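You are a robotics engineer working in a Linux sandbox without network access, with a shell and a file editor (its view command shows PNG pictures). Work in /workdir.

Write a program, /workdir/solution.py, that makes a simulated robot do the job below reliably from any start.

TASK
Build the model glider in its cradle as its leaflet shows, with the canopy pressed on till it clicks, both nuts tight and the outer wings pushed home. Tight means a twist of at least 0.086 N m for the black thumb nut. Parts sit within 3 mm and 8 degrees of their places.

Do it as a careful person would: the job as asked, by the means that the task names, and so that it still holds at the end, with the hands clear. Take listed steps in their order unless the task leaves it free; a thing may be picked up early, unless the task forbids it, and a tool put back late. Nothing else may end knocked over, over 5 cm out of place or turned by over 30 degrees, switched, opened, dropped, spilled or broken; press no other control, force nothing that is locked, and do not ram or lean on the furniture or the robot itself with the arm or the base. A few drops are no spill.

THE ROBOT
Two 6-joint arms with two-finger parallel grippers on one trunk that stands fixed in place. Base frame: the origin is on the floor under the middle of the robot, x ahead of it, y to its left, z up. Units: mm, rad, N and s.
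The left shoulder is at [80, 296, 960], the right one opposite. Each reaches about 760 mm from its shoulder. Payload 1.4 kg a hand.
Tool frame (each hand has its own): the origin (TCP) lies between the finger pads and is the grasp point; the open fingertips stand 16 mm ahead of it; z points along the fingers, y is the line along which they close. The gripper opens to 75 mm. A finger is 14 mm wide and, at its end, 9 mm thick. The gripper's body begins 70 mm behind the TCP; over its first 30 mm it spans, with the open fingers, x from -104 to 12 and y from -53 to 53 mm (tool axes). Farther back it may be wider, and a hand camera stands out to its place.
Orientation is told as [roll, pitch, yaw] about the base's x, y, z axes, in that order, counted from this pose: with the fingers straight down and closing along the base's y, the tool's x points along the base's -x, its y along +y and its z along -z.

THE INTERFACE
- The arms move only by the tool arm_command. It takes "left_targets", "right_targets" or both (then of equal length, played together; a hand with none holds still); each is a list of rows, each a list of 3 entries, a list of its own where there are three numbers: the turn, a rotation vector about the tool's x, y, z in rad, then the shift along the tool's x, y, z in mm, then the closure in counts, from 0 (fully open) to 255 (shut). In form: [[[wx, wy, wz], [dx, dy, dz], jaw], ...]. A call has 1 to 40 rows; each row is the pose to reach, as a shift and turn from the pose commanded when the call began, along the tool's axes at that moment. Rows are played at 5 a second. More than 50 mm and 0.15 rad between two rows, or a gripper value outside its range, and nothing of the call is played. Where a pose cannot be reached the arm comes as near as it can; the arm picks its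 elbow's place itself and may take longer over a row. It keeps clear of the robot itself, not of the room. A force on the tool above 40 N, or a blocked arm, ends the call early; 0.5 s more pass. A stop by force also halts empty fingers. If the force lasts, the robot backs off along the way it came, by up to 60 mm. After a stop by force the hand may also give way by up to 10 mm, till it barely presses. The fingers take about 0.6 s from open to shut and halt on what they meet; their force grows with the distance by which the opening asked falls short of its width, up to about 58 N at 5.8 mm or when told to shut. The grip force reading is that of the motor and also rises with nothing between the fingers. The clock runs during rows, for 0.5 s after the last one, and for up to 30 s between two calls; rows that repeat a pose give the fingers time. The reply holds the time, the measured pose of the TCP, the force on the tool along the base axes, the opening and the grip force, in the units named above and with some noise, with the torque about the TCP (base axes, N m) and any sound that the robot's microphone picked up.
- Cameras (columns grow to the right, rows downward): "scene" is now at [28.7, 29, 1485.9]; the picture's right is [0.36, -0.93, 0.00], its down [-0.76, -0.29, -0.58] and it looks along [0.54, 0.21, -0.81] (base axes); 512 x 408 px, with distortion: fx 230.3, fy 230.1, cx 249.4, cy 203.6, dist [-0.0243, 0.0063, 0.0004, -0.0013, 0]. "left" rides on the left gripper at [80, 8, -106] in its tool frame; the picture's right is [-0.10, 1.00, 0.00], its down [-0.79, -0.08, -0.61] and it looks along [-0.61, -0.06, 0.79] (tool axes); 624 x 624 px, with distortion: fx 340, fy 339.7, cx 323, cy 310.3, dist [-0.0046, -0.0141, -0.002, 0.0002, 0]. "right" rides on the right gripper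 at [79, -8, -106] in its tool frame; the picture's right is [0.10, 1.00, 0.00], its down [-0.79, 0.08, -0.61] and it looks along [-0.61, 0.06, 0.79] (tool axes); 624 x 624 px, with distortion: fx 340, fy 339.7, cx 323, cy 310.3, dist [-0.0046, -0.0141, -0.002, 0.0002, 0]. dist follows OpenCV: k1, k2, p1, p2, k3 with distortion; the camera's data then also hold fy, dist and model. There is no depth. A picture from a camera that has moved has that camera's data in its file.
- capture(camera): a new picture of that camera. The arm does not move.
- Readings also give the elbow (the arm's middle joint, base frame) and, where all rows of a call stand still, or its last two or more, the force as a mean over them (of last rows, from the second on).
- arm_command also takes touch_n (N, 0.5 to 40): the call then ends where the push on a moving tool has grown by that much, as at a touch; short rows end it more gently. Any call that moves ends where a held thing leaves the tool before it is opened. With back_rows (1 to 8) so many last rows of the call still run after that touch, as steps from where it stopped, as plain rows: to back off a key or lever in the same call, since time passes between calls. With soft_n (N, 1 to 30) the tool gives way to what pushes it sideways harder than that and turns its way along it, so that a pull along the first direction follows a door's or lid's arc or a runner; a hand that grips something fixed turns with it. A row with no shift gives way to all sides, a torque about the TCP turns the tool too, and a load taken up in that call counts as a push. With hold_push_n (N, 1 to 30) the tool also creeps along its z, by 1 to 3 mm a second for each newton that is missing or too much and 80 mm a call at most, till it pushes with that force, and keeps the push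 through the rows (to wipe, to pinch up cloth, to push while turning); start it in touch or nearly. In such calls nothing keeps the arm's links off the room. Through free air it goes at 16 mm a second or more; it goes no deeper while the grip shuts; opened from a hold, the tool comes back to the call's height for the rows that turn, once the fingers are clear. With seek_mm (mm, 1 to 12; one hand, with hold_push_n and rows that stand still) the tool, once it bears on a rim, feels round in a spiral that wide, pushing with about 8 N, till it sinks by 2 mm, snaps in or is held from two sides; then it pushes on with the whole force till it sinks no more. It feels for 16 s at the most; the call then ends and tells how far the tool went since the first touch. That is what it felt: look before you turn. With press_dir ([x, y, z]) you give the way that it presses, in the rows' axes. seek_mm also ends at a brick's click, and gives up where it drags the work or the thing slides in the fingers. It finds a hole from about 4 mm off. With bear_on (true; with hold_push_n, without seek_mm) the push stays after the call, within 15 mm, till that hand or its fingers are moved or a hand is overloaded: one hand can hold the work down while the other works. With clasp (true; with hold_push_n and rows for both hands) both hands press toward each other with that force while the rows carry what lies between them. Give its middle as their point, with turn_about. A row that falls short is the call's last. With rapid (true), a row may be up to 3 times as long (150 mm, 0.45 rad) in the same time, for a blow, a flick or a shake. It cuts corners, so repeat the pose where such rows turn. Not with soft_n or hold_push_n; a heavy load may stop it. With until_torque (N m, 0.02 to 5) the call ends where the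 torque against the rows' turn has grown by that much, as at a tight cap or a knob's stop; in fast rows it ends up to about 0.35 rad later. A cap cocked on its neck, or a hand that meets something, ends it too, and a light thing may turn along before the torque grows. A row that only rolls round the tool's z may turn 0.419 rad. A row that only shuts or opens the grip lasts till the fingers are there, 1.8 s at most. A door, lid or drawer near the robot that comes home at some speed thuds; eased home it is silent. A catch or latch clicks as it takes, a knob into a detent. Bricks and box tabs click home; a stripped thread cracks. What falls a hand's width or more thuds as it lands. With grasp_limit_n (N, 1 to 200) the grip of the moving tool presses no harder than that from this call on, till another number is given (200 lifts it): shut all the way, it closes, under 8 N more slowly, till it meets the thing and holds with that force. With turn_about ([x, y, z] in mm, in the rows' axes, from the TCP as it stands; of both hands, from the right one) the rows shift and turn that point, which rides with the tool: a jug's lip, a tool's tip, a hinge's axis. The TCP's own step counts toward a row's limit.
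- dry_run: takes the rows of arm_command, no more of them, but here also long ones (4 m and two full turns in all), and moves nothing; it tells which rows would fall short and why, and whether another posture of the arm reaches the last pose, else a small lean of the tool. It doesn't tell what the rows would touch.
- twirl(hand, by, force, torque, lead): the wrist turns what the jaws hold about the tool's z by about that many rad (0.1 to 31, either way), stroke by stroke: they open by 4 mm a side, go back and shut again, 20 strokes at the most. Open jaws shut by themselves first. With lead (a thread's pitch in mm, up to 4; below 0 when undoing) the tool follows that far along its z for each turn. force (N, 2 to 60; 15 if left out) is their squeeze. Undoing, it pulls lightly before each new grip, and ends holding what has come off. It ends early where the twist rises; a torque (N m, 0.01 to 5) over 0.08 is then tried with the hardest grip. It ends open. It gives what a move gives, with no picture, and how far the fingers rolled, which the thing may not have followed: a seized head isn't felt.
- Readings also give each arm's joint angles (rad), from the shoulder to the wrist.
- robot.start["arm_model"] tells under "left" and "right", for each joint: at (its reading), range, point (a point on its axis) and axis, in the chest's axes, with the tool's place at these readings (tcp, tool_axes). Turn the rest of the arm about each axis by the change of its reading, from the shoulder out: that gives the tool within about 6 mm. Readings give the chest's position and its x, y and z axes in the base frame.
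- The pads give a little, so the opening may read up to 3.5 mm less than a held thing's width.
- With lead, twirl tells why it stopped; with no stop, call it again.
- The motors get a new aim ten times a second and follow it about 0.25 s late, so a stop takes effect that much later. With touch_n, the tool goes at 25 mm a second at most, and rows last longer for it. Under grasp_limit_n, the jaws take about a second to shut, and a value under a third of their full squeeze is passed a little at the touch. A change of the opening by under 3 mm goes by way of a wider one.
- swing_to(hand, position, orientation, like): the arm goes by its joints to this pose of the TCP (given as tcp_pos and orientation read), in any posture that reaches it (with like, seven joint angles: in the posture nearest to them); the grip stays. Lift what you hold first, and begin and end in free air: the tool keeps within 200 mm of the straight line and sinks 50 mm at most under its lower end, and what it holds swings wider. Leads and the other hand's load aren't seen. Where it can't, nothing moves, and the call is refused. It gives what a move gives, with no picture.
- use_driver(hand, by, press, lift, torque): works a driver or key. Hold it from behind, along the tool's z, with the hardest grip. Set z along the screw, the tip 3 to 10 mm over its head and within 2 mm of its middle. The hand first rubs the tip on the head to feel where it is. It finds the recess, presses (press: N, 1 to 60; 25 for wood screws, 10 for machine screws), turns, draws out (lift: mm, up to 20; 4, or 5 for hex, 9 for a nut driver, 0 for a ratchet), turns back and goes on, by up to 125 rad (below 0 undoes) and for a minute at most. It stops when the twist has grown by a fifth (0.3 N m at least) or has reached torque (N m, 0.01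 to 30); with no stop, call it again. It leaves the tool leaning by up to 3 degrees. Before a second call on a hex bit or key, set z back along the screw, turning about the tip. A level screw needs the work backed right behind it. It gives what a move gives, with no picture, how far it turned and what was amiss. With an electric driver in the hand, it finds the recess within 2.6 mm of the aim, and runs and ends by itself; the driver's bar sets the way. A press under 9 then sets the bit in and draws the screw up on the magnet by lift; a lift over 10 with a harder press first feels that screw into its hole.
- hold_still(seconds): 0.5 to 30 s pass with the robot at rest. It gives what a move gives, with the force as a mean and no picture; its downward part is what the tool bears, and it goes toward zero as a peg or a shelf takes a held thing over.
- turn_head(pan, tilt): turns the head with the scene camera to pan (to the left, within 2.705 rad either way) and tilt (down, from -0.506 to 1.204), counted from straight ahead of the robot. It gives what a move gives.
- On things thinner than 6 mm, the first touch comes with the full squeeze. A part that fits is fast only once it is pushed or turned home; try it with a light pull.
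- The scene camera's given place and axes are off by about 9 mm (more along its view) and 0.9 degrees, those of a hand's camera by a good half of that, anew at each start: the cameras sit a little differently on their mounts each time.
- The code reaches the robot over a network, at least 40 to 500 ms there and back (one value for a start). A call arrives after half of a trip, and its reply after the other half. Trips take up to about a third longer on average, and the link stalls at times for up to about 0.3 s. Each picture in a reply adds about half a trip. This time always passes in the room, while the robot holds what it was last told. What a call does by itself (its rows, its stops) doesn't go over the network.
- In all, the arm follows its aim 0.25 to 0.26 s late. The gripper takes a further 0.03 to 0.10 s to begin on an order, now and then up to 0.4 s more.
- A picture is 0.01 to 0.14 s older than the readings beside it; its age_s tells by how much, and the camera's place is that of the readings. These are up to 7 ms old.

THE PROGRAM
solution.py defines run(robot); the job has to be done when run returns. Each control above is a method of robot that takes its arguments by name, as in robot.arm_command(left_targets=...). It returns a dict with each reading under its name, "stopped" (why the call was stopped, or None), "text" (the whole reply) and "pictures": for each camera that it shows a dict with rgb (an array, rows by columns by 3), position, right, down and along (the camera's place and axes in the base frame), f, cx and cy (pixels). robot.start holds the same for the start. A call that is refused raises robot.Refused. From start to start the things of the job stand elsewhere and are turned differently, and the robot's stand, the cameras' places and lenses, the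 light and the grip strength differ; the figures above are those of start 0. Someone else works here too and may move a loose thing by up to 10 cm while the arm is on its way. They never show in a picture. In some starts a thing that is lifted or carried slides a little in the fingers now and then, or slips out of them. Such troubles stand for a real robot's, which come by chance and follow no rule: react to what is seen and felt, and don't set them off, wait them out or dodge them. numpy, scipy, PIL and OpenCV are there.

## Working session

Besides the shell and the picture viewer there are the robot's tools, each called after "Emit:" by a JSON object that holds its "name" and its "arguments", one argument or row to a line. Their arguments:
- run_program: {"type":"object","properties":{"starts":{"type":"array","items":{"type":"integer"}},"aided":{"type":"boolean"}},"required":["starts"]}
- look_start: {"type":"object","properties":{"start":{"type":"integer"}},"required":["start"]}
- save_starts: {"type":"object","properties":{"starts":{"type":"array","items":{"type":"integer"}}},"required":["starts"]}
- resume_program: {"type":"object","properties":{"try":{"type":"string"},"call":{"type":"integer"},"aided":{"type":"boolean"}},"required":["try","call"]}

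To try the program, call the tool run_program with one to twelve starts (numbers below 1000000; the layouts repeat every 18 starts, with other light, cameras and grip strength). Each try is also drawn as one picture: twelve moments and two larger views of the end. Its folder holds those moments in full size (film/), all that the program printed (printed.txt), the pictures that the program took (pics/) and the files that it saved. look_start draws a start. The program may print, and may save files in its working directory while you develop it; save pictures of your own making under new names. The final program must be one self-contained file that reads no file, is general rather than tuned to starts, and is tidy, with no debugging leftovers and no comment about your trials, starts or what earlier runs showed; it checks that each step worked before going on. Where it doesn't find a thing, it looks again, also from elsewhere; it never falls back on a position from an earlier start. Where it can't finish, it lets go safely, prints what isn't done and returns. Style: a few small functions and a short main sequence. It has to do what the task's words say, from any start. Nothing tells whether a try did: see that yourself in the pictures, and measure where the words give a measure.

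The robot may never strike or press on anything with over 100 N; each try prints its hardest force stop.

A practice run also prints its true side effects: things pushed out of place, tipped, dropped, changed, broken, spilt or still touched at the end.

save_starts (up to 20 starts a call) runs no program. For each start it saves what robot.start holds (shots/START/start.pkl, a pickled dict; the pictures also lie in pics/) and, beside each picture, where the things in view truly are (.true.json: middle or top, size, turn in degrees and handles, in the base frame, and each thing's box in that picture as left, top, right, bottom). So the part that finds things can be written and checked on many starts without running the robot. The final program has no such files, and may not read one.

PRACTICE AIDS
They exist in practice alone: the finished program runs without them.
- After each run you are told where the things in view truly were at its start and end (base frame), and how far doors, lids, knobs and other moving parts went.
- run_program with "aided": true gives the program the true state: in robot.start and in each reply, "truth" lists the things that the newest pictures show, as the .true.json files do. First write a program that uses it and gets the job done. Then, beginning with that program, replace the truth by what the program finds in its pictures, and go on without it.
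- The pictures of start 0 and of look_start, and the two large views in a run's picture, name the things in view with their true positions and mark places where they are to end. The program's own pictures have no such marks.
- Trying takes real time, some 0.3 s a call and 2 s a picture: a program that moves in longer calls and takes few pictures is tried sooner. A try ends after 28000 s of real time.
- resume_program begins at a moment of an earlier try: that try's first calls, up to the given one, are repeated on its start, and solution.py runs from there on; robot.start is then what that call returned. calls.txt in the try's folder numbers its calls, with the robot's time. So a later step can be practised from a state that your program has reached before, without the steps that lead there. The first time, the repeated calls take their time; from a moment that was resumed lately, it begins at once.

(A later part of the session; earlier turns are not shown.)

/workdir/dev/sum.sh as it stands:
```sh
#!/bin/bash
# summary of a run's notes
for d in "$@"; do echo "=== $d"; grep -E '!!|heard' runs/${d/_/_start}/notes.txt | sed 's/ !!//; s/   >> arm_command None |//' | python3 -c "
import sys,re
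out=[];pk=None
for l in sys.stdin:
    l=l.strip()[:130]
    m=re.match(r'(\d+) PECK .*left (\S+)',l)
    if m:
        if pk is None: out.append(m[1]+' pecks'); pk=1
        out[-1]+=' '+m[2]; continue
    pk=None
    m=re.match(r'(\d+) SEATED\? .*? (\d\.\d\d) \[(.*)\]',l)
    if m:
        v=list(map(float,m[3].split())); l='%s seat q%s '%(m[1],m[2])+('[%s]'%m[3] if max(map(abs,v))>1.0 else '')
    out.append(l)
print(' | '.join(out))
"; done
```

Emit:
{"name": "run_program", "arguments": {
  "starts": [21,26,19,18,28,32],
  "aided": true
}}

```text
start 21: the program ran to its end; ended at 1613 s after 755 calls; force stops 0; side effects: none; picture: runs/022_start21/film.png
truly, at the start (base frame, mm): white fuselage middle [564.0, -285.0, 783.0], turned -85.0 degrees; brass nose weight middle [570.0, 287.0, 752.0], turned -75.0 degrees; yellow flight battery middle [556.0, 383.0, 752.0], turned 107.0 degrees; white wing centre middle [519.0, -110.0, 763.0], turned -117.0 degrees; orange tailplane middle [597.0, -149.0, 761.0], turned -117.0 degrees; grey motor pod middle [463.0, 328.0, 769.0], turned -110.0 degrees; blue fin middle [578.0, 112.0, 782.0], turned -60.0 degrees; red outer wing middle [396.0, -117.0, 763.0], turned -105.0 degrees; green outer wing middle [385.0, 185.0, 763.0], turned -113.0 degrees; blue canopy middle [384.0, 375.0, 751.0], turned 171.0 degrees; black thumb nut middle [670.0, 345.0, 745.0], turned -67.0 degrees; black thumb nut middle [618.0, 270.0, 745.0], turned -47.0 degrees; red wing's holder middle [399.0, -105.0, 749.0], turned -105.0 degrees; wing jig middle [439.0, 630.0, 763.0], turned -90.0 degrees; tailplane holder middle [559.0, -130.0, 749.0], turned -117.0 degrees; fuselage holder middle [571.0, -284.0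, 756.0], turned -85.0 degrees
truly, at the end (base frame, mm): white fuselage middle [519.0, 31.0, 797.0], turned -90.0 degrees; white wing centre middle [490.0, 31.0, 821.0], turned -90.0 degrees; orange tailplane middle [645.0, -158.0, 758.0], turned -174.0 degrees; grey motor pod middle [539.0, 31.0, 831.0], turned -89.0 degrees; blue fin middle [688.0, 31.0, 824.0], turned -90.0 degrees; red outer wing middle [490.0, -99.0, 829.0], turned -91.0 degrees; green outer wing middle [490.0, 160.0, 829.0], turned -90.0 degrees; blue canopy middle [410.0, 31.0, 811.0], turned -90.0 degrees; black thumb nut middle [481.0, 31.0, 831.0], turned -86.0 degrees; wing jig middle [439.0, 630.0, 763.0], turned -90.0 degrees
755 END t=1307 cpu=140

start 26: the program ran to its end; ended at 1888 s after 906 calls; force stops 0; side effects: glider red is still touched; picture: runs/022_start26/film.png
truly, at the start (base frame, mm): white fuselage middle [602.0, -283.0, 783.0], turned -88.0 degrees; brass nose weight middle [516.0, 86.0, 752.0], turned -114.0 degrees; yellow flight battery middle [338.0, 65.0, 752.0], turned 100.0 degrees; white wing centre middle [480.0, -95.0, 763.0], turned -76.0 degrees; orange tailplane middle [564.0, -73.0, 761.0], turned -76.0 degrees; grey motor pod middle [638.0, 360.0, 769.0], turned -106.0 degrees; blue fin middle [495.0, 177.0, 782.0], turned -86.0 degrees; red outer wing middle [377.0, -146.0, 763.0], turned -92.0 degrees; green outer wing middle [367.0, 182.0, 763.0], turned -79.0 degrees; blue canopy middle [421.0, 355.0, 751.0], turned -53.0 degrees; black thumb nut middle [566.0, 371.0, 745.0], turned -111.0 degrees; black thumb nut middle [563.0, 138.0, 745.0], turned -69.0 degrees; wing jig middle [439.0, 630.0, 763.0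], turned -90.0 degrees; red wing's holder middle [377.0, -134.0, 749.0], turned -92.0 degrees; green wing's holder middle [370.0, 170.0, 749.0], turned -79.0 degrees; brass joiner tube middle [577.0, 630.0, 762.0], turned -90.0 degrees
truly, at the end (base frame, mm): white fuselage middle [519.0, 30.0, 798.0], turned -90.0 degrees; white wing centre middle [453.0, 127.0, 759.0], turned -71.0 degrees; orange tailplane middle [646.0, -110.0, 743.0], turned 102.0 degrees; grey motor pod middle [638.0, 360.0, 769.0], turned -106.0 degrees; blue fin middle [496.0, 177.0, 782.0], turned -85.0 degrees; red outer wing middle [498.0, -81.0, 793.0], turned -63.0 degrees; green outer wing middle [408.0, 251.0, 754.0], turned -69.0 degrees; blue canopy middle [410.0, 30.0, 811.0], turned -89.0 degrees; black thumb nut middle [529.0, 29.0, 822.0], turned -132.0 degrees; black thumb nut middle [636.0, 30.0, 818.0], turned 162.0 degrees; tailplane holder middle [525.0, -82.0, 749.0], turned -75.0 degrees; red wing's holder middle [377.0, -134.0, 749.0], turned -92.0 degrees; green wing's holder middle [369.0, 170.0, 749.0], turned -79.0 degrees; fin holder middle [483.0, 216.0, 750.0], turned -86.0 degrees; fuselage holder middle [608.0, -282.0, 756.0], turned -88.0 degrees; glider leaflet middle [784.0, 90.0, 873.0], turned -90.0 degrees
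906 Traceback (most recent call last):
  File "solution.py", line 1585, in run
    experiment(restore(robot, pickle.loads(base64.b64decode(STATE))) if STATE else Bench(robot))
    ~~~~~~~~~~^^^^^^^^^^^^^^^^^^^^^^^^^^^^^^^^^^^^^^^^^^^^^^^^^^^^^^^^^^^^^^^^^^^^^^^^^^^^^^^^^^
  File "solution.py", line 1607, in experiment
    attempt(mount, part)
    ~~~~~~~^^^^^^^^^^^^^
  File "solution.py", line 1597, in attempt
    try: persist(step, bench, part, 3)
         ~~~~~~~^^^^^^^^^^^^^^^^^^^^^^
  File "solution.py", line 1519, in persist
    raise Trouble(f'gave up on the {part.name}')
<run_path>.Trouble: gave up on the red wing

906 END t=1578 cpu=200

start 19: the program ran to its end; ended at 2837 s after 1394 calls; force stops 1, the hardest at 42 N; side effects: none; picture: runs/022_start19/film.png
truly, at the start (base frame, mm): white fuselage middle [521.0, -233.0, 783.0], turned -92.0 degrees; brass nose weight middle [381.0, 431.0, 752.0], turned -156.0 degrees; yellow flight battery middle [353.0, 62.0, 752.0], turned -23.0 degrees; white wing centre middle [497.0, -81.0, 763.0], turned -99.0 degrees; orange tailplane middle [583.0, -95.0, 761.0], turned -99.0 degrees; grey motor pod middle [496.0, 217.0, 769.0], turned 54.0 degrees; blue fin middle [633.0, 153.0, 782.0], turned -82.0 degrees; red outer wing middle [353.0, -82.0, 763.0], turned -96.0 degrees; green outer wing middle [369.0, 188.0, 763.0], turned -64.0 degrees; blue canopy middle [476.0, 383.0, 751.0], turned 47.0 degrees; black thumb nut middle [620.0, 378.0, 745.0], turned -77.0 degrees; black thumb nut middle [587.0, 294.0, 745.0], turned -72.0 degrees; red wing's holder middle [354.0, -70.0, 749.0], turned -96.0 degrees; wing jig middle [439.0, 680.0, 763.0], turned -90.0 degrees; tailplane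 holder middle [541.0, -88.0, 749.0], turned -99.0 degrees; green wing's holder middle [374.0, 177.0, 749.0], turned -64.0 degrees
truly, at the end (base frame, mm): white fuselage middle [582.0, 60.0, 766.0], turned 30.0 degrees; yellow flight battery middle [434.0, 91.0, 782.0], turned -100.0 degrees; white wing centre middle [482.0, 75.0, 786.0], turned -92.0 degrees; orange tailplane middle [594.0, 107.0, 766.0], turned -63.0 degrees; grey motor pod middle [478.0, 250.0, 756.0], turned -36.0 degrees; blue fin middle [603.0, 230.0, 753.0], turned -87.0 degrees; red outer wing middle [353.0, -82.0, 763.0], turned -96.0 degrees; green outer wing middle [369.0, 188.0, 763.0], turned -64.0 degrees; blue canopy middle [407.0, 74.0, 789.0], turned 129.0 degrees; wing jig middle [439.0, 680.0, 763.0], turned -90.0 degrees
1394 END t=2008 cpu=321

start 18: the program ran to its end; ended at 2541 s after 1124 calls; force stops 0; side effects: glider fuselage on the floor; glider weight on the floor; glider battery on the floor; glider canopy on the floor; glider centre on the floor; glider green is still touched; picture: runs/022_start18/film.png
truly, at the start (base frame, mm): white fuselage middle [506.0, -175.0, 783.0], turned -95.0 degrees; brass nose weight middle [495.0, 285.0, 752.0], turned -49.0 degrees; yellow flight battery middle [510.0, 197.0, 752.0], turned 170.0 degrees; white wing centre middle [520.0, -14.0, 763.0], turned -93.0 degrees; orange tailplane middle [607.0, -18.0, 761.0], turned -93.0 degrees; grey motor pod middle [452.0, 191.0, 769.0], turned 91.0 degrees; blue fin middle [640.0, 196.0, 782.0], turned -75.0 degrees; red outer wing middle [388.0, -23.0, 763.0], turned -91.0 degrees; green outer wing middle [377.0, 286.0, 763.0], turned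 -92.0 degrees; blue canopy middle [401.0, 446.0, 751.0], turned 16.0 degrees; black thumb nut middle [469.0, 450.0, 745.0], turned 14.0 degrees; black thumb nut middle [508.0, 415.0, 745.0], turned -89.0 degrees; green wing's holder middle [377.0, 274.0, 749.0], turned -92.0 degrees; red wing's holder middle [388.0, -11.0, 749.0], turned -91.0 degrees; fuselage holder middle [512.0, -175.0, 756.0], turned -95.0 degrees; fin holder middle [621.0, 232.0, 750.0], turned -75.0 degrees
truly, at the end (base frame, mm): orange tailplane middle [685.0, -61.0, 746.0], turned -73.0 degrees; grey motor pod middle [531.0, 103.0, 760.0], turned -5.0 degrees; blue fin middle [693.0, 137.0, 779.0], turned -86.0 degrees; red outer wing middle [390.0, -25.0, 763.0], turned -94.0 degrees; green outer wing middle [527.0, 158.0, 886.0], turned -89.0 degrees; black thumb nut middle [553.0, 118.0, 758.0], turned -106.0 degrees; black thumb nut middle [340.0, 109.0, 749.0], turned 7.0 degrees; tailplane holder middle [558.0, -43.0, 749.0], turned -105.0 degrees; red wing's holder middle [388.0, -11.0, 749.0], turned -91.0 degrees; fin holder middle [625.0, 232.0, 750.0], turned -80.0 degrees; green wing's holder middle [377.0, 274.0, 749.0], turned -92.0 degrees; glider leaflet middle [791.0, 190.0, 873.0], turned -89.0 degrees; fuselage holder middle [512.0, -175.0, 756.0], turned -95.0 degrees
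1124 Traceback (most recent call last):
  File "solution.py", line 1585, in run
    experiment(restore(robot, pickle.loads(base64.b64decode(STATE))) if STATE else Bench(robot))
    ~~~~~~~~~~^^^^^^^^^^^^^^^^^^^^^^^^^^^^^^^^^^^^^^^^^^^^^^^^^^^^^^^^^^^^^^^^^^^^^^^^^^^^^^^^^^
  File "solution.py", line 1607, in experiment
    attempt(mount, part)
    ~~~~~~~^^^^^^^^^^^^^
  File "solution.py", line 1597, in attempt
    try: persist(step, bench, part, 3)
         ~~~~~~~^^^^^^^^^^^^^^^^^^^^^^
  File "solution.py", line 1519, in persist
    raise Trouble(f'gave up on the {part.name}')
<run_path>.Trouble: gave up on the green wing

1124 END t=2018 cpu=278

start 28: the program ran to its end; ended at 1846 s after 885 calls; force stops 0; side effects: none; picture: runs/022_start28/film.png
truly, at the start (base frame, mm): white fuselage middle [563.0, -136.0, 783.0], turned -90.0 degrees; brass nose weight middle [350.0, 182.0, 752.0], turned -104.0 degrees; yellow flight battery middle [490.0, 267.0, 752.0], turned 39.0 degrees; white wing centre middle [433.0, 0.0, 763.0], turned -73.0 degrees; orange tailplane middle [516.0, 25.0, 761.0], turned -73.0 degrees; grey motor pod middle [434.0, 190.0, 769.0], turned 109.0 degrees; blue fin middle [559.0, 215.0, 782.0], turned -90.0 degrees; red outer wing middle [318.0, 13.0, 763.0], turned -82.0 degrees; green outer wing middle [358.0, 332.0, 763.0], turned -123.0 degrees; blue canopy middle [597.0, 490.0, 751.0], turned 101.0 degrees; black thumb nut middle [515.0, 428.0, 745.0], turned 10.0 degrees; black thumb nut middle [544.0, 365.0, 745.0], turned 65.0 degrees; red wing's holder middle [317.0, 25.0, 749.0], turned -82.0 degrees; tailplane holder middle [476.0, 13.0, 749.0], turned -73.0 degrees; green wing's holder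 middle [351.0, 322.0, 749.0], turned -123.0 degrees; wing jig middle [389.0, 730.0, 763.0], turned -90.0 degrees
truly, at the end (base frame, mm): white fuselage middle [468.0, 130.0, 797.0], turned -90.0 degrees; brass nose weight middle [342.0, 130.0, 798.0], turned -98.0 degrees; yellow flight battery middle [377.0, 130.0, 798.0], turned 90.0 degrees; white wing centre middle [440.0, 130.0, 821.0], turned -91.0 degrees; orange tailplane middle [593.0, 130.0, 805.0], turned -88.0 degrees; grey motor pod middle [488.0, 130.0, 831.0], turned -90.0 degrees; blue fin middle [637.0, 130.0, 824.0], turned -90.0 degrees; red outer wing middle [437.0, 1.0, 829.0], turned -91.0 degrees; green outer wing middle [442.0, 259.0, 829.0], turned -91.0 degrees; blue canopy middle [597.0, 490.0, 751.0], turned 101.0 degrees; black thumb nut middle [430.0, 130.0, 831.0], turned -37.0 degrees; green wing's holder middle [351.0, 322.0, 749.0], turned -123.0 degrees; wing jig middle [389.0, 730.0, 763.0], turned -90.0 degrees; brass joiner tube middle [527.0, 730.0, 762.0], turned -90.0 degrees
885 END t=1654 cpu=143

start 32: the program ran to its end; ended at 1731 s after 856 calls; force stops 1, the hardest at 43 N; side effects: glider centre is still touched; glider red is still touched; picture: runs/022_start32/film.png
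truly, at the start (base frame, mm): white fuselage middle [434.0, -367.0, 783.0], turned -85.0 degrees; brass nose weight middle [412.0, -18.0, 752.0], turned 35.0 degrees; yellow flight battery middle [278.0, 230.0, 752.0], turned 5.0 degrees; white wing centre middle [380.0, -193.0, 763.0], turned -105.0 degrees; orange tailplane middle [464.0, -216.0, 761.0], turned -105.0 degrees; grey motor pod middle [410.0, 271.0, 769.0], turned 176.0 degrees; blue fin middle [496.0, 38.0, 782.0], turned -84.0 degrees; red outer wing middle [257.0, -231.0, 763.0], turned -86.0 degrees; green outer wing middle [263.0, 89.0, 763.0], turned -81.0 degrees; blue canopy middle [359.0, 57.0, 751.0], turned -16.0 degrees; black thumb nut middle [357.0, 161.0, 745.0], turned -165.0 degrees; black thumb nut middle [546.0, 84.0, 745.0], turned 158.0 degrees; green wing's holder middle [264.0, 77.0, 749.0], turned -81.0 degrees; red wing's holder middle [257.0, -219.0, 749.0], turned -86.0 degrees; tailplane holder middle [423.0, -205.0, 749.0], turned -105.0 degrees; fuselage holder middle [440.0, -367.0, 756.0], turned -85.0 degrees
truly, at the end (base frame, mm): white fuselage middle [419.0, -70.0, 798.0], turned -90.0 degrees; white wing centre middle [391.0, -69.0, 823.0], turned -88.0 degrees; orange tailplane middle [544.0, -70.0, 805.0], turned -88.0 degrees; grey motor pod middle [440.0, -68.0, 831.0], turned -90.0 degrees; blue fin middle [588.0, -69.0, 825.0], turned -90.0 degrees; red outer wing middle [385.0, -201.0, 788.0], turned -92.0 degrees; green outer wing middle [385.0, 61.0, 811.0], turned -87.0 degrees; blue canopy middle [310.0, -70.0, 811.0], turned -90.0 degrees; black thumb nut middle [276.0, 164.0, 749.0], turned -36.0 degrees; black thumb nut middle [537.0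, -70.0, 813.0], turned 159.0 degrees; tailplane holder middle [423.0, -205.0, 749.0], turned -105.0 degrees; red wing's holder middle [257.0, -219.0, 749.0], turned -86.0 degrees; fin holder middle [483.0, 77.0, 750.0], turned -85.0 degrees; fuselage holder middle [440.0, -367.0, 756.0], turned -85.0 degrees; green wing's holder middle [264.0, 77.0, 749.0], turned -81.0 degrees; wing jig middle [339.0, 530.0, 763.0], turned -90.0 degrees
856 Traceback (most recent call last):
  File "solution.py", line 1585, in run
    experiment(restore(robot, pickle.loads(base64.b64decode(STATE))) if STATE else Bench(robot))
    ~~~~~~~~~~^^^^^^^^^^^^^^^^^^^^^^^^^^^^^^^^^^^^^^^^^^^^^^^^^^^^^^^^^^^^^^^^^^^^^^^^^^^^^^^^^^
  File "solution.py", line 1607, in experiment
    attempt(mount, part)
    ~~~~~~~^^^^^^^^^^^^^
  File "solution.py", line 1597, in attempt
    try: persist(step, bench, part, 3)
         ~~~~~~~^^^^^^^^^^^^^^^^^^^^^^
  File "solution.py", line 1519, in persist
    raise Trouble(f'gave up on the {part.name}')
<run_path>.Trouble: gave up on the red wing

856 END t=1542 cpu=183
```

```bash
cd /workdir; sed -i 's/ | sed .s\/ !!\/\/;/ | grep -v STATE | sed '"'"'s\/ !!\/\/;/' dev/sum.sh; dev/sum.sh 022_21 022_28 022_32 | sed 's/the commanded pose is now the measured one//g; s/TROUBLE/T!/g; s/PLAN /\n/g' | cut -c1-520
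```

```text
=== 022_21
51 STOPOVER fin left 1.3 [535.5 183.0 758.6 -0.0 -0.0 0.5] | 72 pecks 18.4 14.8 12.3 9.1 7.5 4.4 0.9 -1.0 -0.9 -0.8 | 96 
fuselage right 1.3 [14 0 30 0 -30 0] | 114 pecks 11.7 9.6 6.9 5.0 2.4 0.8 0.2 0.2 | 134 seat q0.80  | 134 
battery left 1.6 [-4 0 34 0 -20 0] | 153 pecks 21.4 18.3 15.6 12.0 9.5 4.5 1.1 1.2 1.1 | 175 seat q0.83 [-0.1 0.2 0.2 0.2 1.1 0.1] | 175 
weight left 1.9 [2 -4 34 26 -15 117] | 193 pecks 21.2 16.9 12.0 6.7 1.8 -0.7 -0.8 -0.9 | 213 seat q0.89  | 213 
canopy left 2.4 [7 -0 19 0 -5 0] | 230 pecks 19.5 15.7 13.0 5.9 | 237 heard: snap | 238 pecks -1.3 -0.8 -1.0 | 248 seat q0.61  | 248 
tailplane right 8.8 [2 -65 9 18 -53 92] | 257 T! tailplane the fingers missed the tailplane | 309 T! tailplane not found: tailplane | 357 T! tailplane not found: tailplane | 357 SKIP mount tailplane gave up on the tailplane | 357 
wing centre right 3.2 [0 -46 17 23 -23 87] | 376 pecks 22.4 18.8 17.9 14.8 12.9 8.0 2.0 -0.9 -1.0 -1.2 | 400 seat q0.86  | 400 
wing nut left 1.8 [4 -1 20 36 -5 161] | 403 T! wing nut the wing nut is not where it was | 406 
wing nut left 1.8 [5 -0 20 39 -0 175] | 425 pecks 12.4 8.6 2.8 -3.3 -3.6 -3.7 | 441 seat q0.64 [-0.0 0.4 -1.3 0.0 -0.0 0.1] | 443 stroke left 24 [-2.9 -2.4 19.6 -1.0 2.6 0.2] | 541 turned 6.08 | 548 seat q0.75  | 548 
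tail nut left 2.1 [8 -0 18 69 -0 165] | 550 T! tail nut the tail nut is not where it was | 553 
tail nut left 2.1 [-7 -4 18 12 -44 28] | 556 T! tail nut the tail nut is not where it was | 559 
tail nut left 2.1 [4 -7 18 46 -27 112] | 562 T! tail nut the tail nut is not where it was | 562 SKIP mount tail nut gave up on the tail nut | 562 
fin left 2.9 [-2 0 49 0 -55 0] | 582 pecks 16.6 15.4 11.2 10.0 7.5 7.3 5.4 2.8 0.5 0.6 0.7 | 608 seat q0.95 [0.0 -0.7 0.1 -1.0 0.0 -2.6] | 608 
pod left 1.2 [-6 0 59 0 -30 0] | 627 pecks 19.1 16.4 14.3 14.1 12.6 9.3 5.7 0.4 0.1 -0.6 | 651 seat q0.69 [0.1 -0.3 -1.1 -0.0 -0.2 -0.9] | 651 
green wing left 2.0 [0 13 14 -12 -12 -89] | 671 pecks 35.4 31.5 26.8 23.1 22.0 19.0 14.5 10.7 9.1 6.5 2.3 0.7 -1.1 -2.6 -2.5 -1.6 | 707 seat q0.96 [0.1 0.0 1.8 -1.9 0.4 0.1] | 707 
red wing right 2.1 [0 -16 14 27 -27 86] | 728 pecks 31.5 26.1 21.4 17.2 11.7 6.3 0.5 -1.4 -2.0 -2.4 | 752 seat q0.88 [0.4 1.0 0.3 1.3 0.3 -0.6] | 755 END t=1307 cpu=140
=== 022_28
51 STOPOVER pod left 2.8 [399.2 246.9 740.0 0.0 0.0 0.8] | 78 
fuselage right 1.4 [14 0 30 0 -35 0] | 99 pecks 12.0 8.3 8.3 6.7 2.2 0.4 0.3 0.3 | 119 seat q0.76  | 119 
battery left 1.5 [-2 0 33 0 -10 0] | 140 pecks 20.6 16.4 12.9 10.2 6.4 2.3 0.7 0.7 0.6 | 162 seat q0.88 [-0.3 -0.2 0.3 -0.2 1.3 -0.2] | 162 
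weight left 2.1 [2 1 34 -20 -5 -148] | 182 pecks 19.9 15.8 11.4 8.0 2.9 0.2 0.0 -1.0 | 202 seat q0.89  | 202 
canopy left 2.1 [3 -0 20 0 -25 0] | 204 T! canopy the canopy is not where it was | 207 
canopy left 2.1 [3 -0 20 0 -25 0] | 210 T! canopy the canopy is not where it was | 213 
canopy left 2.1 [3 -0 20 0 -25 0] | 216 T! canopy the canopy is not where it was | 216 SKIP mount canopy gave up on the canopy | 216 
tailplane left 3.9 [-1 20 15 -23 -32 -88] | 233 pecks 20.6 18.1 16.9 14.4 13.9 7.4 1.4 1.4 1.6 | 255 seat q0.85  | 255 
wing centre left 3.3 [0 -15 18 -20 -20 -88] | 276 pecks 23.7 20.1 16.6 12.9 7.6 3.1 0.2 0.1 0.2 | 298 seat q0.83  | 298 
wing nut left 1.6 [4 -1 20 29 -4 162] | 317 pecks 10.4 6.6 2.6 -1.0 -1.4 -1.6 | 333 seat q0.70 [-0.1 -0.0 -1.4 0.2 0.3 0.1] | 335 stroke left 24 [-0.5 -1.8 19.3 -1.8 2.4 0.2] | 427 turned 6.08 | 434 seat q0.73  | 434 
tail nut left 1.8 [-4 -4 19 12 -28 44] | 453 pecks 9.5 5.4 3.9 3.9 3.9 4.0 3.8 3.9 3.8 3.9 10.6 6.3 3.7 3.5 3.8 3.7 3.7 3.3 3.3 3.2 10.7 6.0 3.7 3.6 3.6 3.7 3.6 3.7 3.6 3.7 | 531 T! tail nut the tail nut does not go in | 547 
tail nut left 1.8 [-4 -4 19 12 -28 44] | 567 pecks 9.6 7.3 3.6 0.0 0.0 0.0 | 583 seat q0.50  | 585 stroke left 24 [-4.4 -5.5 18.6 -1.1 2.2 0.4] | 682 turned 6.14 | 689 seat q0.60  | 689 
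fin left 1.4 [2 -0 39 0 -35 0] | 706 pecks 16.2 16.6 14.5 13.2 11.2 10.5 7.7 6.5 4.3 0.6 0.2 0.3 | 734 seat q0.84 [-0.1 0.4 -0.1 0.6 0.1 1.2] | 734 
pod left 1.0 [-5 0 59 0 -20 0] | 755 pecks 21.0 17.0 14.1 11.7 9.8 10.0 6.2 1.3 -3.2 -3.5 -3.7 | 781 seat q0.71  | 781 
green wing left 1.8 [0 38 13 0 0 90] | 802 pecks 30.1 27.1 23.6 22.0 19.4 15.5 11.5 8.7 5.2 1.0 -0.0 0.2 | 830 seat q0.97  | 830 
red wing left 1.8 [0 -35 14 -12 -12 -89] | 849 pecks 33.7 29.8 25.8 23.0 19.5 13.8 8.8 5.8 1.9 -0.3 -2.2 -2.9 -3.7 -2.8 -4.0 | 883 seat q0.90  | 885 END t=1654 cpu=143
=== 022_32
49 
fuselage right 1.2 [16 0 30 0 -20 0] | 69 pecks 14.8 9.9 7.8 4.0 1.0 1.2 1.2 | 87 seat q0.83  | 87 
battery left 1.7 [-2 0 33 0 -10 0] | 109 pecks 20.6 14.2 11.1 7.2 -0.3 -0.2 -0.4 | 127 seat q0.84 [-0.1 -0.3 0.1 -0.4 1.4 -0.5] | 127 
weight right 2.2 [1 -0 33 7 -1 164] | 148 pecks 20.2 17.2 14.3 10.6 7.5 2.9 -0.5 -1.6 -1.9 -1.9 -2.6 | 174 seat q0.93  | 174 
canopy right 2.0 [5 -0 20 0 -15 0] | 193 pecks 17.6 14.2 10.3 6.7 1.2 | 202 heard: snap | 203 pecks -2.2 -1.3 -1.3 | 213 seat q0.71 [0.2 0.0 0.6 -0.1 1.6 -0.0] | 213 
tailplane right 2.6 [-0 -5 18 23 -23 87] | 230 pecks 18.6 15.1 14.2 12.4 9.6 4.0 1.7 1.3 1.4 | 252 seat q0.90  | 252 
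wing centre right 3.5 [0 36 14 16 -16 89] | 270 pecks 25.3 20.8 16.2 11.5 6.0 0.1 -0.1 -0.2 | 290 seat q0.89  | 290 
wing nut left 1.7 [3 -2 20 26 -7 147] | 309 pecks 7.8 3.6 0.9 -0.6 -0.6 -0.9 | 325 seat q0.00  | 327 seat q0.00  | 329 seat q0.00  | 331 seat q0.00  | 331 T! wing nut the wing nut is not at its seat | 380 T! wing nut not found: wing nut | 428 T! wing nut not found: wing nut | 428 SKIP mount wing nut gave up on the wing nut | 428 
tail nut left 2.0 [-3 -5 19 18 -32 58] | 450 pecks 10.4 6.6 3.2 3.5 3.4 3.3 3.5 3.1 2.8 2.7 16.2 6.9 -0.3 -0.0 -1.0 | 492 seat q0.50  | 495 stroke right 24 [-0.9 -5.4 19.4 -1.7 2.1 0.5] | 591 turned 6.05 | 598 seat q0.61  | 598 
fin right 1.4 [2 -0 39 0 -35 0] | 618 pecks 14.1 13.5 12.9 14.2 14.7 14.0 13.9 11.9 11.7 11.8 11.7 11.5 10.9 8.3 7.7 7.1 5.7 3.4 1.6 0.2 0.3 0.2 | 666 seat q0.93 [-0.3 -0.3 -0.0 0.4 0.0 1.9] | 666 
pod left 1.4 [-6 0 59 0 -25 0] | 685 pecks 19.2 18.3 16.9 14.4 14.7 15.2 13.8 11.6 6.7 4.3 1.8 -0.8 -1.5 -1.5 | 717 seat q0.64  | 717 
green wing right 1.8 [0 36 14 8 -8 89] | 739 pecks 32.6 29.1 26.7 24.3 21.2 18.8 14.2 11.2 8.2 3.8 -1.1 -2.5 -3.0 -4.1 -3.9 -4.4 | 775 seat q0.00  | 777 seat q0.47 [0.5 -1.4 -1.6 0.8 2.2 0.7] | 777 
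red wing right 1.9 [0 -13 14 12 -12 89] | 798 pecks 33.5 28.2 23.7 19.4 13.9 8.3 3.2 -2.5 -4.8 -5.2 -4.6 | 824 seat q0.00  | 826 seat q0.00  | 828 seat q0.00  | 830 seat q0.00  | 830 T! red wing the red wing is not at its seat | 832 
red wing right 2.4 [0 -18 13 35 -35 84] | 847 T! red wing no clear way for the right arm | 856 T! red wing the right arm was stopped: stopped in row 3 (right hand): the force on the tool passed its limit at 43 N (the | 856 SKIP mount red wing gave up on the red wing |  | 856 END t=1542 cpu=183
```

```bash
cd /workdir; dev/sum.sh 022_26 022_19 022_18 | sed 's/the commanded pose is now the measured one//g; s/TROUBLE/T!/g; s/PLAN /\n/g' | cut -c1-330 | awk '/===/{n=0} n++<12'
```

```text
=== 022_26
76 STOPOVER tail nut left 2.2 [404.8 289.7 740.0 -0.0 -0.0 -2.6] | 102 
fuselage right 1.3 [14 0 30 0 -30 0] | 123 pecks 12.4 9.6 4.6 2.4 2.2 0.6 0.9 0.3 | 143 seat q0.75  | 143 
battery right 2.0 [6 -0 33 54 -0 171] | 162 pecks 18.0 15.0 12.2 9.4 4.3 0.4 0.4 0.3 | 182 seat q0.80  | 182 
weight left 1.9 [-3 3 34 -10 -24 -44] | 203 pecks 19.3 15.1 12.3 9.5 6.8 1.8 1.3 1.4 | 223 seat q0.88  | 223 
canopy left 2.0 [5 -0 20 0 -15 0] | 243 pecks 19.3 15.7 12.3 7.9 4.9 | 252 heard: snap | 253 pecks 1.0 0.3 0.7 | 263 seat q0.63 [0.4 -0.1 -0.3 0.1 1.3 1.2] | 263 
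tailplane right 11.8 [2 -62 10 20 -50 91] | 276 T! tailplane the fingers missed the tailplane | 328 T! tailplane not found: tailplane | 376 T! tailplane not found: tailplane | 376 SKIP mount tailplane gave up on the tailplane | 376 
wing centre right 3.3 [0 -46 14 27 -27 86] | 396 pecks 22.7 19.8 15.1 10.9 5.9 0.8 0.5 0.4 | 416 seat q0.83  | 416 
wing nut left 1.7 [4 -0 20 31 -0 176] | 434 pecks 10.8 6.4 3.6 3.7 3.8 3.7 3.8 3.5 3.4 2.9 10.8 8.8 6.2 5.9 5.7 5.7 5.7 4.9 5.4 5.2 5.2 5.0 5.0 5.2 3.6 2.5 1.7 -0.1 -1.0 -1.7 -2.1 -2.5 | 510 seat q0.00  | 512 seat q0.00  | 514 seat q0.00  | 516 seat q0.00  | 516 T! wing nut the wing nut is not at its seat | 565 T! wing nut not f
tail nut left 2.2 [-0 -8 18 35 -35 84] | 633 pecks 12.0 7.3 3.7 -0.7 0.0 0.1 | 649 seat q0.84 [-0.1 -0.1 -0.3 -1.9 0.3 -0.1] | 651 stroke left 8 [-7.6 1.5 18.1 0.2 2.3 -0.1] | 671 T! tail nut the tail nut does not come tight | 672 T! tail nut the left arm was stopped: out of reach | 675 T! tail nut the left arm was stopped: out 
pod left 1.4 [-8 0 58 0 -40 0] | 681 T! pod the left arm was stopped: stopped in row 12 (left hand): the arm was blocked; the commanded pose is now the measur | 681 SKIP mount pod gave up on the pod | 681 
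green wing left 2.0 [0 15 14 -20 -20 -88] | 702 pecks 36.6 31.6 27.1 23.7 19.1 13.1 7.9 3.0 -0.9 -2.3 -3.1 -7.6 -5.1 -8.4 | 734 seat q0.95 [-0.1 -0.3 1.4 -2.0 0.4 -0.3] | 734 
=== 022_19
49 STOPOVER canopy left 2.2 [414.3 339.5 740.0 0.0 0.0 1.6] | 73 STOPOVER pod left 1.0 [475.1 219.9 740.0 0.0 0.0 1.6] | 98 STOPOVER fin left 1.3 [608.8 233.5 758.3 0.0 -0.0 0.1] | 117 pecks 19.7 16.2 12.6 8.1 3.9 1.4 0.6 -0.6 0.3 0.1 | 141 
fuselage right 1.4 [14 0 30 0 -30 0] | 162 pecks 12.9 9.6 8.7 9.2 8.3 9.1 9.4 8.3 8.6 8.4 6.9 7.4 5.1 2.6 0.6 0.9 0.6 | 200 seat q0.73  | 200 
battery right 2.7 [-8 0 32 0 -45 0] | 211 T! battery the right arm was stopped: stopped in row 1 (right hand): the force on the tool passed its limit at 42 N (the  | 215 STOPOVER battery left 2.9 [514.4 360.3 740.6 0.0 0.0 1.6] | 244 
battery left 1.6 [-2 0 33 0 -10 0] | 264 pecks 17.6 13.5 9.7 4.5 -0.4 -5.9 -9.3 -12.6 -13.0 -13.1 | 288 seat q0.00  | 290 seat q0.00  | 292 seat q0.00  | 294 seat q0.00  | 294 T! battery the battery is not at its seat | 343 T! battery not found: battery | 343 SKIP mount battery gave up on the battery | 343 
weight left 1.4 [2 -1 33 13 -3 149] | 361 pecks 18.1 15.3 11.4 7.8 3.7 0.3 -4.2 -8.0 -12.6 -16.5 -20.7 -22.6 -22.8 -22.8 | 393 seat q0.00  | 395 seat q0.00  | 397 seat q0.00  | 399 seat q0.00  | 399 T! weight the weight is not at its seat | 448 T! weight not found: weight | 496 T! weight not found: weight | 496 SKIP mount weight
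canopy left 2.0 [6 -0 19 0 -10 0] | 517 pecks 16.7 12.8 10.3 7.3 2.8 -0.8 -6.1 -9.6 -8.5 -8.7 | 541 seat q0.00  | 543 seat q0.00  | 545 seat q0.00  | 547 seat q0.00  | 547 T! canopy the canopy is not at its seat | 596 T! canopy not found: canopy | 644 T! canopy not found: canopy | 644 SKIP mount canopy gave up on the canopy | 64
tailplane left 7.8 [0 56 11 -8 -39 -92] | 659 T! tailplane the fingers missed the tailplane | 660 T! tailplane the left arm was stopped: out of reach | 667 
tailplane right 7.8 [2 -62 9 24 -54 91] | 691 pecks 21.9 17.6 9.7 6.4 1.5 -3.7 -8.0 -11.5 -12.7 -16.4 -20.7 | 712 T! tailplane the right arm was stopped: stopped in row 21 (right hand): the held thing left the tool; the commanded pose  | 712 SKIP mount tailplane gave up on the tailplane | 716 
wing centre right 3.2 [0 13 13 31 -31 86] | 722 T! wing centre the wing centre has been moved | 722 
wing centre right 2.8 [0 -46 14 27 -27 86] | 743 pecks 25.1 20.4 15.5 11.4 4.9 -0.7 -5.0 -10.4 -11.3 -10.9 | 767 seat q0.00  | 770 seat q0.00  | 773 seat q0.00  | 776 seat q0.00  | 776 T! wing centre the wing centre is not at its seat | 826 T! wing centre not found: wing centre | 826 SKIP mount wing centre gave up on the wing ce
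wing nut left 1.6 [-2 -3 20 10 -18 59] | 848 pecks -1.8 -5.6 -9.9 -14.2 -18.2 -21.3 -25.6 -28.9 -32.7 -36.1 -37.6 -37.8 -37.2 | 878 seat q0.00  | 880 seat q0.00  | 882 seat q0.00  | 884 seat q0.00  | 884 T! wing nut the wing nut is not at its seat | 934 T! wing nut not found: wing nut | 984 T! wing nut not found: wing nut | 984 
=== 022_18
54 STOPOVER pod left 1.1 [472.5 336.3 740.0 0.0 0.0 1.6] | 78 STOPOVER fin left 1.4 [613.6 256.2 759.3 0.0 -0.0 0.2] | 96 pecks 18.3 15.5 12.9 10.3 6.7 2.4 -0.3 0.3 0.2 | 118 
fuselage right 1.7 [12 0 29 0 -45 0] | 139 pecks 12.1 10.0 7.2 2.8 1.7 0.8 1.4 1.3 | 159 seat q0.63  | 159 
battery left 1.7 [-1 0 33 0 -5 0] | 180 pecks 21.6 19.3 14.9 15.1 13.6 14.5 14.6 14.8 14.9 9.0 4.0 0.0 0.2 -0.1 | 212 seat q0.87  | 212 
weight left 1.8 [-1 -4 34 16 -21 73] | 229 pecks 20.1 16.0 12.2 8.9 2.3 -0.1 -0.2 -0.2 | 249 seat q0.88  | 249 
canopy left 2.0 [6 -0 19 0 -10 0] | 267 pecks 16.8 13.3 9.1 2.7 | 274 heard: snap | 275 pecks 0.2 0.4 0.2 | 285 seat q0.57  | 285 
tailplane left 7.1 [1 60 11 -8 -39 -92] | 295 T! tailplane the fingers missed the tailplane | 302 
tailplane left 8.3 [1 65 10 -2 -37 -92] | 315 T! tailplane the fingers missed the tailplane | 344 T! tailplane neither arm can bring the tailplane to its seat | 344 SKIP mount tailplane gave up on the tailplane | 344 
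wing centre left 3.0 [0 46 14 -23 -23 -87] | 349 T! wing centre the wing centre has been moved | 349 
wing centre right 3.5 [0 -48 13 35 -35 84] | 371 pecks 23.7 20.3 17.9 14.3 10.2 5.1 0.9 0.4 0.3 | 393 seat q0.88  | 393 
wing nut left 1.6 [-4 0 20 0 -20 0] | 411 pecks 10.8 6.7 2.7 -0.2 -5.0 -6.9 -7.1 -7.0 | 431 seat q0.00  | 433 seat q0.00  | 435 seat q0.00  | 437 seat q0.00  | 437 T! wing nut the wing nut is not at its seat | 486 T! wing nut not found: wing nut | 534 T! wing nut not found: wing nut | 534 SKIP mount wing nut gave up on the wing 
tail nut left 1.9 [3 -5 19 36 -21 115] | 554 pecks 11.1 7.2 4.0 -1.8 -6.8 -12.7 -12.8 -12.6 | 574 seat q0.48  | 576 stroke left 16 [-6.2 -3.4 18.6 -0.6 2.4 0.2] | 582 T! tail nut the tail nut does not come tight | 588 stroke left 16 [-6.2 -3.4 18.6 -0.6 2.4 0.2] | 594 T! tail nut the tail nut does not come tight | 600 stroke lef
```

```bash
cd /workdir; for s in 21 26 19 18; do echo "== $s"; awk '/PLAN tailplane/{f=1} /SKIP mount tailplane|PECK tailplane/{f=0} f' runs/022_start$s/notes.txt | grep -E 'PLAN|FIT tailplane|shut|poise' | sed -E 's/ F \[.*w/ w/' | cut -c1-150 | head -9; done; sed -n 1,30p dev/fits.py
```

```text
== 21
248 PLAN tailplane right 8.8 [2 -65 9 18 -53 92] !!
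251 FIT tailplane q0.95 at [603.6 -137.7 756.1] [-0.2 -0.0 -26.3] moved [-0.5 3.2 -1.9] [-0.2 0.0 0.1]
253 poise r z783.3 err [0.5 -0.2 -0.1] rot [0.2 -0.2 0.2] lag [-1.7 0.1 -3.8] w44.9
254 FIT tailplane q0.75 at [604.0 -137.3 756.4] [-0.2 0.0 -26.3] moved [0.3 0.4 -1.6] [-0.2 0.1 -0.0]
256 poise r z765.8 err [-0.5 -0.1 0.1] rot [0.2 0.2 0.1] lag [0.1 0.0 -3.4] w41.0
257 shut 33.0 r z765.6 err [-0.0 0.0 -0.0] rot [0.2 0.0 0.0] lag [-0.4 -0.1 -3.2] w0.0
263 FIT tailplane q0.57 at [654.1 -145.6 758.2] [-0.0 -0.0 -83.0] moved [0.0 0.0 0.0] [0.0 0.0 0.0]
266 FIT tailplane q0.52 at [647.7 -145.4 758.4] [0.0 0.1 -66.9] moved [0.0 0.0 0.0] [0.0 0.0 0.0]
271 FIT tailplane q0.49 at [647.0 -150.0 758.1] [-0.0 0.1 -85.5] moved [0.0 0.0 0.0] [0.0 0.0 0.0]
== 26
263 PLAN tailplane right 11.8 [2 -62 10 20 -50 91] !!
266 FIT tailplane q0.65 at [571.1 -73.9 756.5] [-0.1 0.0 14.2] moved [1.4 5.0 -1.5] [-0.1 -0.0 0.1]
268 poise r z781.6 err [-1.0 -1.2 -3.0] rot [-0.1 0.2 -0.0] lag [-0.6 1.0 -2.2] w46.0
269 poise r z783.0 err [-0.6 -1.3 -1.5] rot [-0.1 0.2 -0.1] lag [-0.4 1.9 -1.6] w46.0
270 FIT tailplane q0.68 at [570.7 -73.7 756.0] [0.0 0.0 14.2] moved [-0.4 0.2 -2.0] [0.0 0.0 0.0]
272 poise r z765.3 err [0.2 -1.4 -0.7] rot [-0.2 -0.1 -0.1] lag [-1.4 1.2 -4.0] w42.1
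273 poise r z764.9 err [-0.3 -0.9 -1.1] rot [-0.2 -0.1 -0.2] lag [-1.0 1.7 -3.1] w42.1
274 poise r z764.5 err [-0.5 -0.4 -1.5] rot [0.0 0.5 0.1] lag [-0.7 1.8 -2.0] w42.1
275 poise r z764.5 err [-0.9 -0.4 -1.4] rot [0.1 0.2 -0.1] lag [-0.0 2.0 -1.1] w42.1
== 19
644 PLAN tailplane left 7.8 [0 56 11 -8 -39 -92] !!
647 FIT tailplane q0.18 at [577.3 -94.7 758.2] [-0.1 0.0 -11.7] moved [-4.5 1.2 0.2] [-0.0 0.0 -2.7]
649 FIT tailplane q0.97 at [576.4 -108.7 760.5] [-0.2 -0.0 -1.1] moved [-5.3 -12.9 2.5] [-0.2 -0.0 7.9]
652 poise l z784.6 err [0.4 2.1 -4.8] rot [0.3 0.5 -0.3] lag [-1.8 -1.2 -1.1] w46.7
653 poise l z784.6 err [-1.1 2.3 -4.8] rot [0.5 0.3 0.2] lag [-0.6 -2.9 2.2] w46.5
655 poise l z783.4 err [4.2 -0.6 12.0] rot [-0.5 -1.0 0.2] lag [-5.5 1.6 -18.1] w42.7
656 poise l z783.3 err [4.8 -2.1 11.9] rot [-0.5 -1.0 0.1] lag [-9.1 3.7 -26.6] w42.6
657 poise l z782.8 err [4.9 -1.6 11.4] rot [-0.7 -1.0 0.1] lag [-12.9 4.9 -34.4] w42.6
658 poise l z781.7 err [4.0 -2.3 10.3] rot [-0.7 -1.1 0.1] lag [-15.8 7.1 -41.3] w42.6
== 18
285 PLAN tailplane left 7.1 [1 60 11 -8 -39 -92] !!
287 FIT tailplane q0.91 at [607.3 -35.2 762.6] [-0.3 -0.2 -3.6] moved [10.8 0.2 4.6] [-0.3 -0.2 0.1]
289 poise l z791.7 err [-1.0 -2.6 0.3] rot [0.2 -0.1 -0.1] lag [-0.5 3.2 -6.2] w46.6
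290 poise l z791.1 err [0.3 0.6 -0.3] rot [0.0 -0.0 0.1] lag [-1.2 1.8 -5.8] w46.6
291 FIT tailplane q0.81 at [606.9 -34.6 762.7] [-0.5 -0.1 -3.6] moved [-0.3 0.7 4.7] [-0.5 -0.1 0.0]
293 poise l z773.8 err [-1.0 -1.7 0.4] rot [0.1 0.0 -0.1] lag [-0.4 2.2 -5.9] w41.7
294 poise l z773.1 err [-0.1 0.3 -0.2] rot [0.1 -0.1 0.1] lag [-0.7 1.5 -5.6] w41.7
295 shut 34.2 l z771.7 err [0.3 0.5 -1.6] rot [-0.0 0.1 0.0] lag [-1.1 1.3 -4.3] w5.0
302 FIT tailplane q0.97 at [587.2 -45.5 757.1] [-0.2 -0.1 -15.5] moved [0.0 0.0 0.0] [0.0 0.0 0.0]
"""fits.py size RUN:AT[-AT][:name] ... : overlays of the fits made in runs; size<0 shows whole pictures"""
import sys,pickle,glob,cv2,numpy as np
sys.path.insert(0,'/workdir/dev')
from geo import save
import logs
size=int(sys.argv[1]);whole=size<0;size=abs(size);ims=[];C={}
for spec in sys.argv[2:]:
    run,at,name=(spec+':').split(':')[:3];a,b=(at.split('-')*2)[:2]
    run=run.replace('_','_start')
    if run not in C: C[run]=logs.fits(run)
    for f in C[run]:
        if int(a)<=f['at']<=int(b) and name in f['name']:
            im=cv2.imread(f['file'])[...,::-1];uv=f['uv'] if len(f['uv']) else np.array([[0,0],[623,623.]])
            c=(uv.min(0)+uv.max(0))/2;s=size/(np.ptp(uv,axis=0).max()+40)
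            if whole: c,s=np.array([312,312]),size/624
            M=np.array([[-s,0,size/2+s*c[0]],[0,-s,size/2+s*c[1]]])
            im=cv2.warpAffine(im,M,(size,size),flags=cv2.INTER_CUBIC if s>1 else cv2.INTER_AREA)
            for u in np.rint(uv@M[:,:2].T+M[:,2]).astype(int).clip(1,size-1): im[u[1],u[0]]=(255,0,255);im[u[1]-1,u[0]]=(255,255,255)
            cv2.putText(im,'%s %d %s %.2f'%(run.split('start')[1],f['at'],f['name'],f['q']),(3,14),0,.5,(255,255,0));ims.append(im)
save(ims[:20],'/tmp/m1.png',min(len(ims),1600//size))
```

```bash
cd /workdir; python3 dev/fits.py -400 022_21:251-254:tailplane 022_26:270:tailplane 022_18:291:tailplane 022_19:647-649:tailplane 022_21:263:tailplane 022_18:302:tailplane
```

```text
(no output)
```

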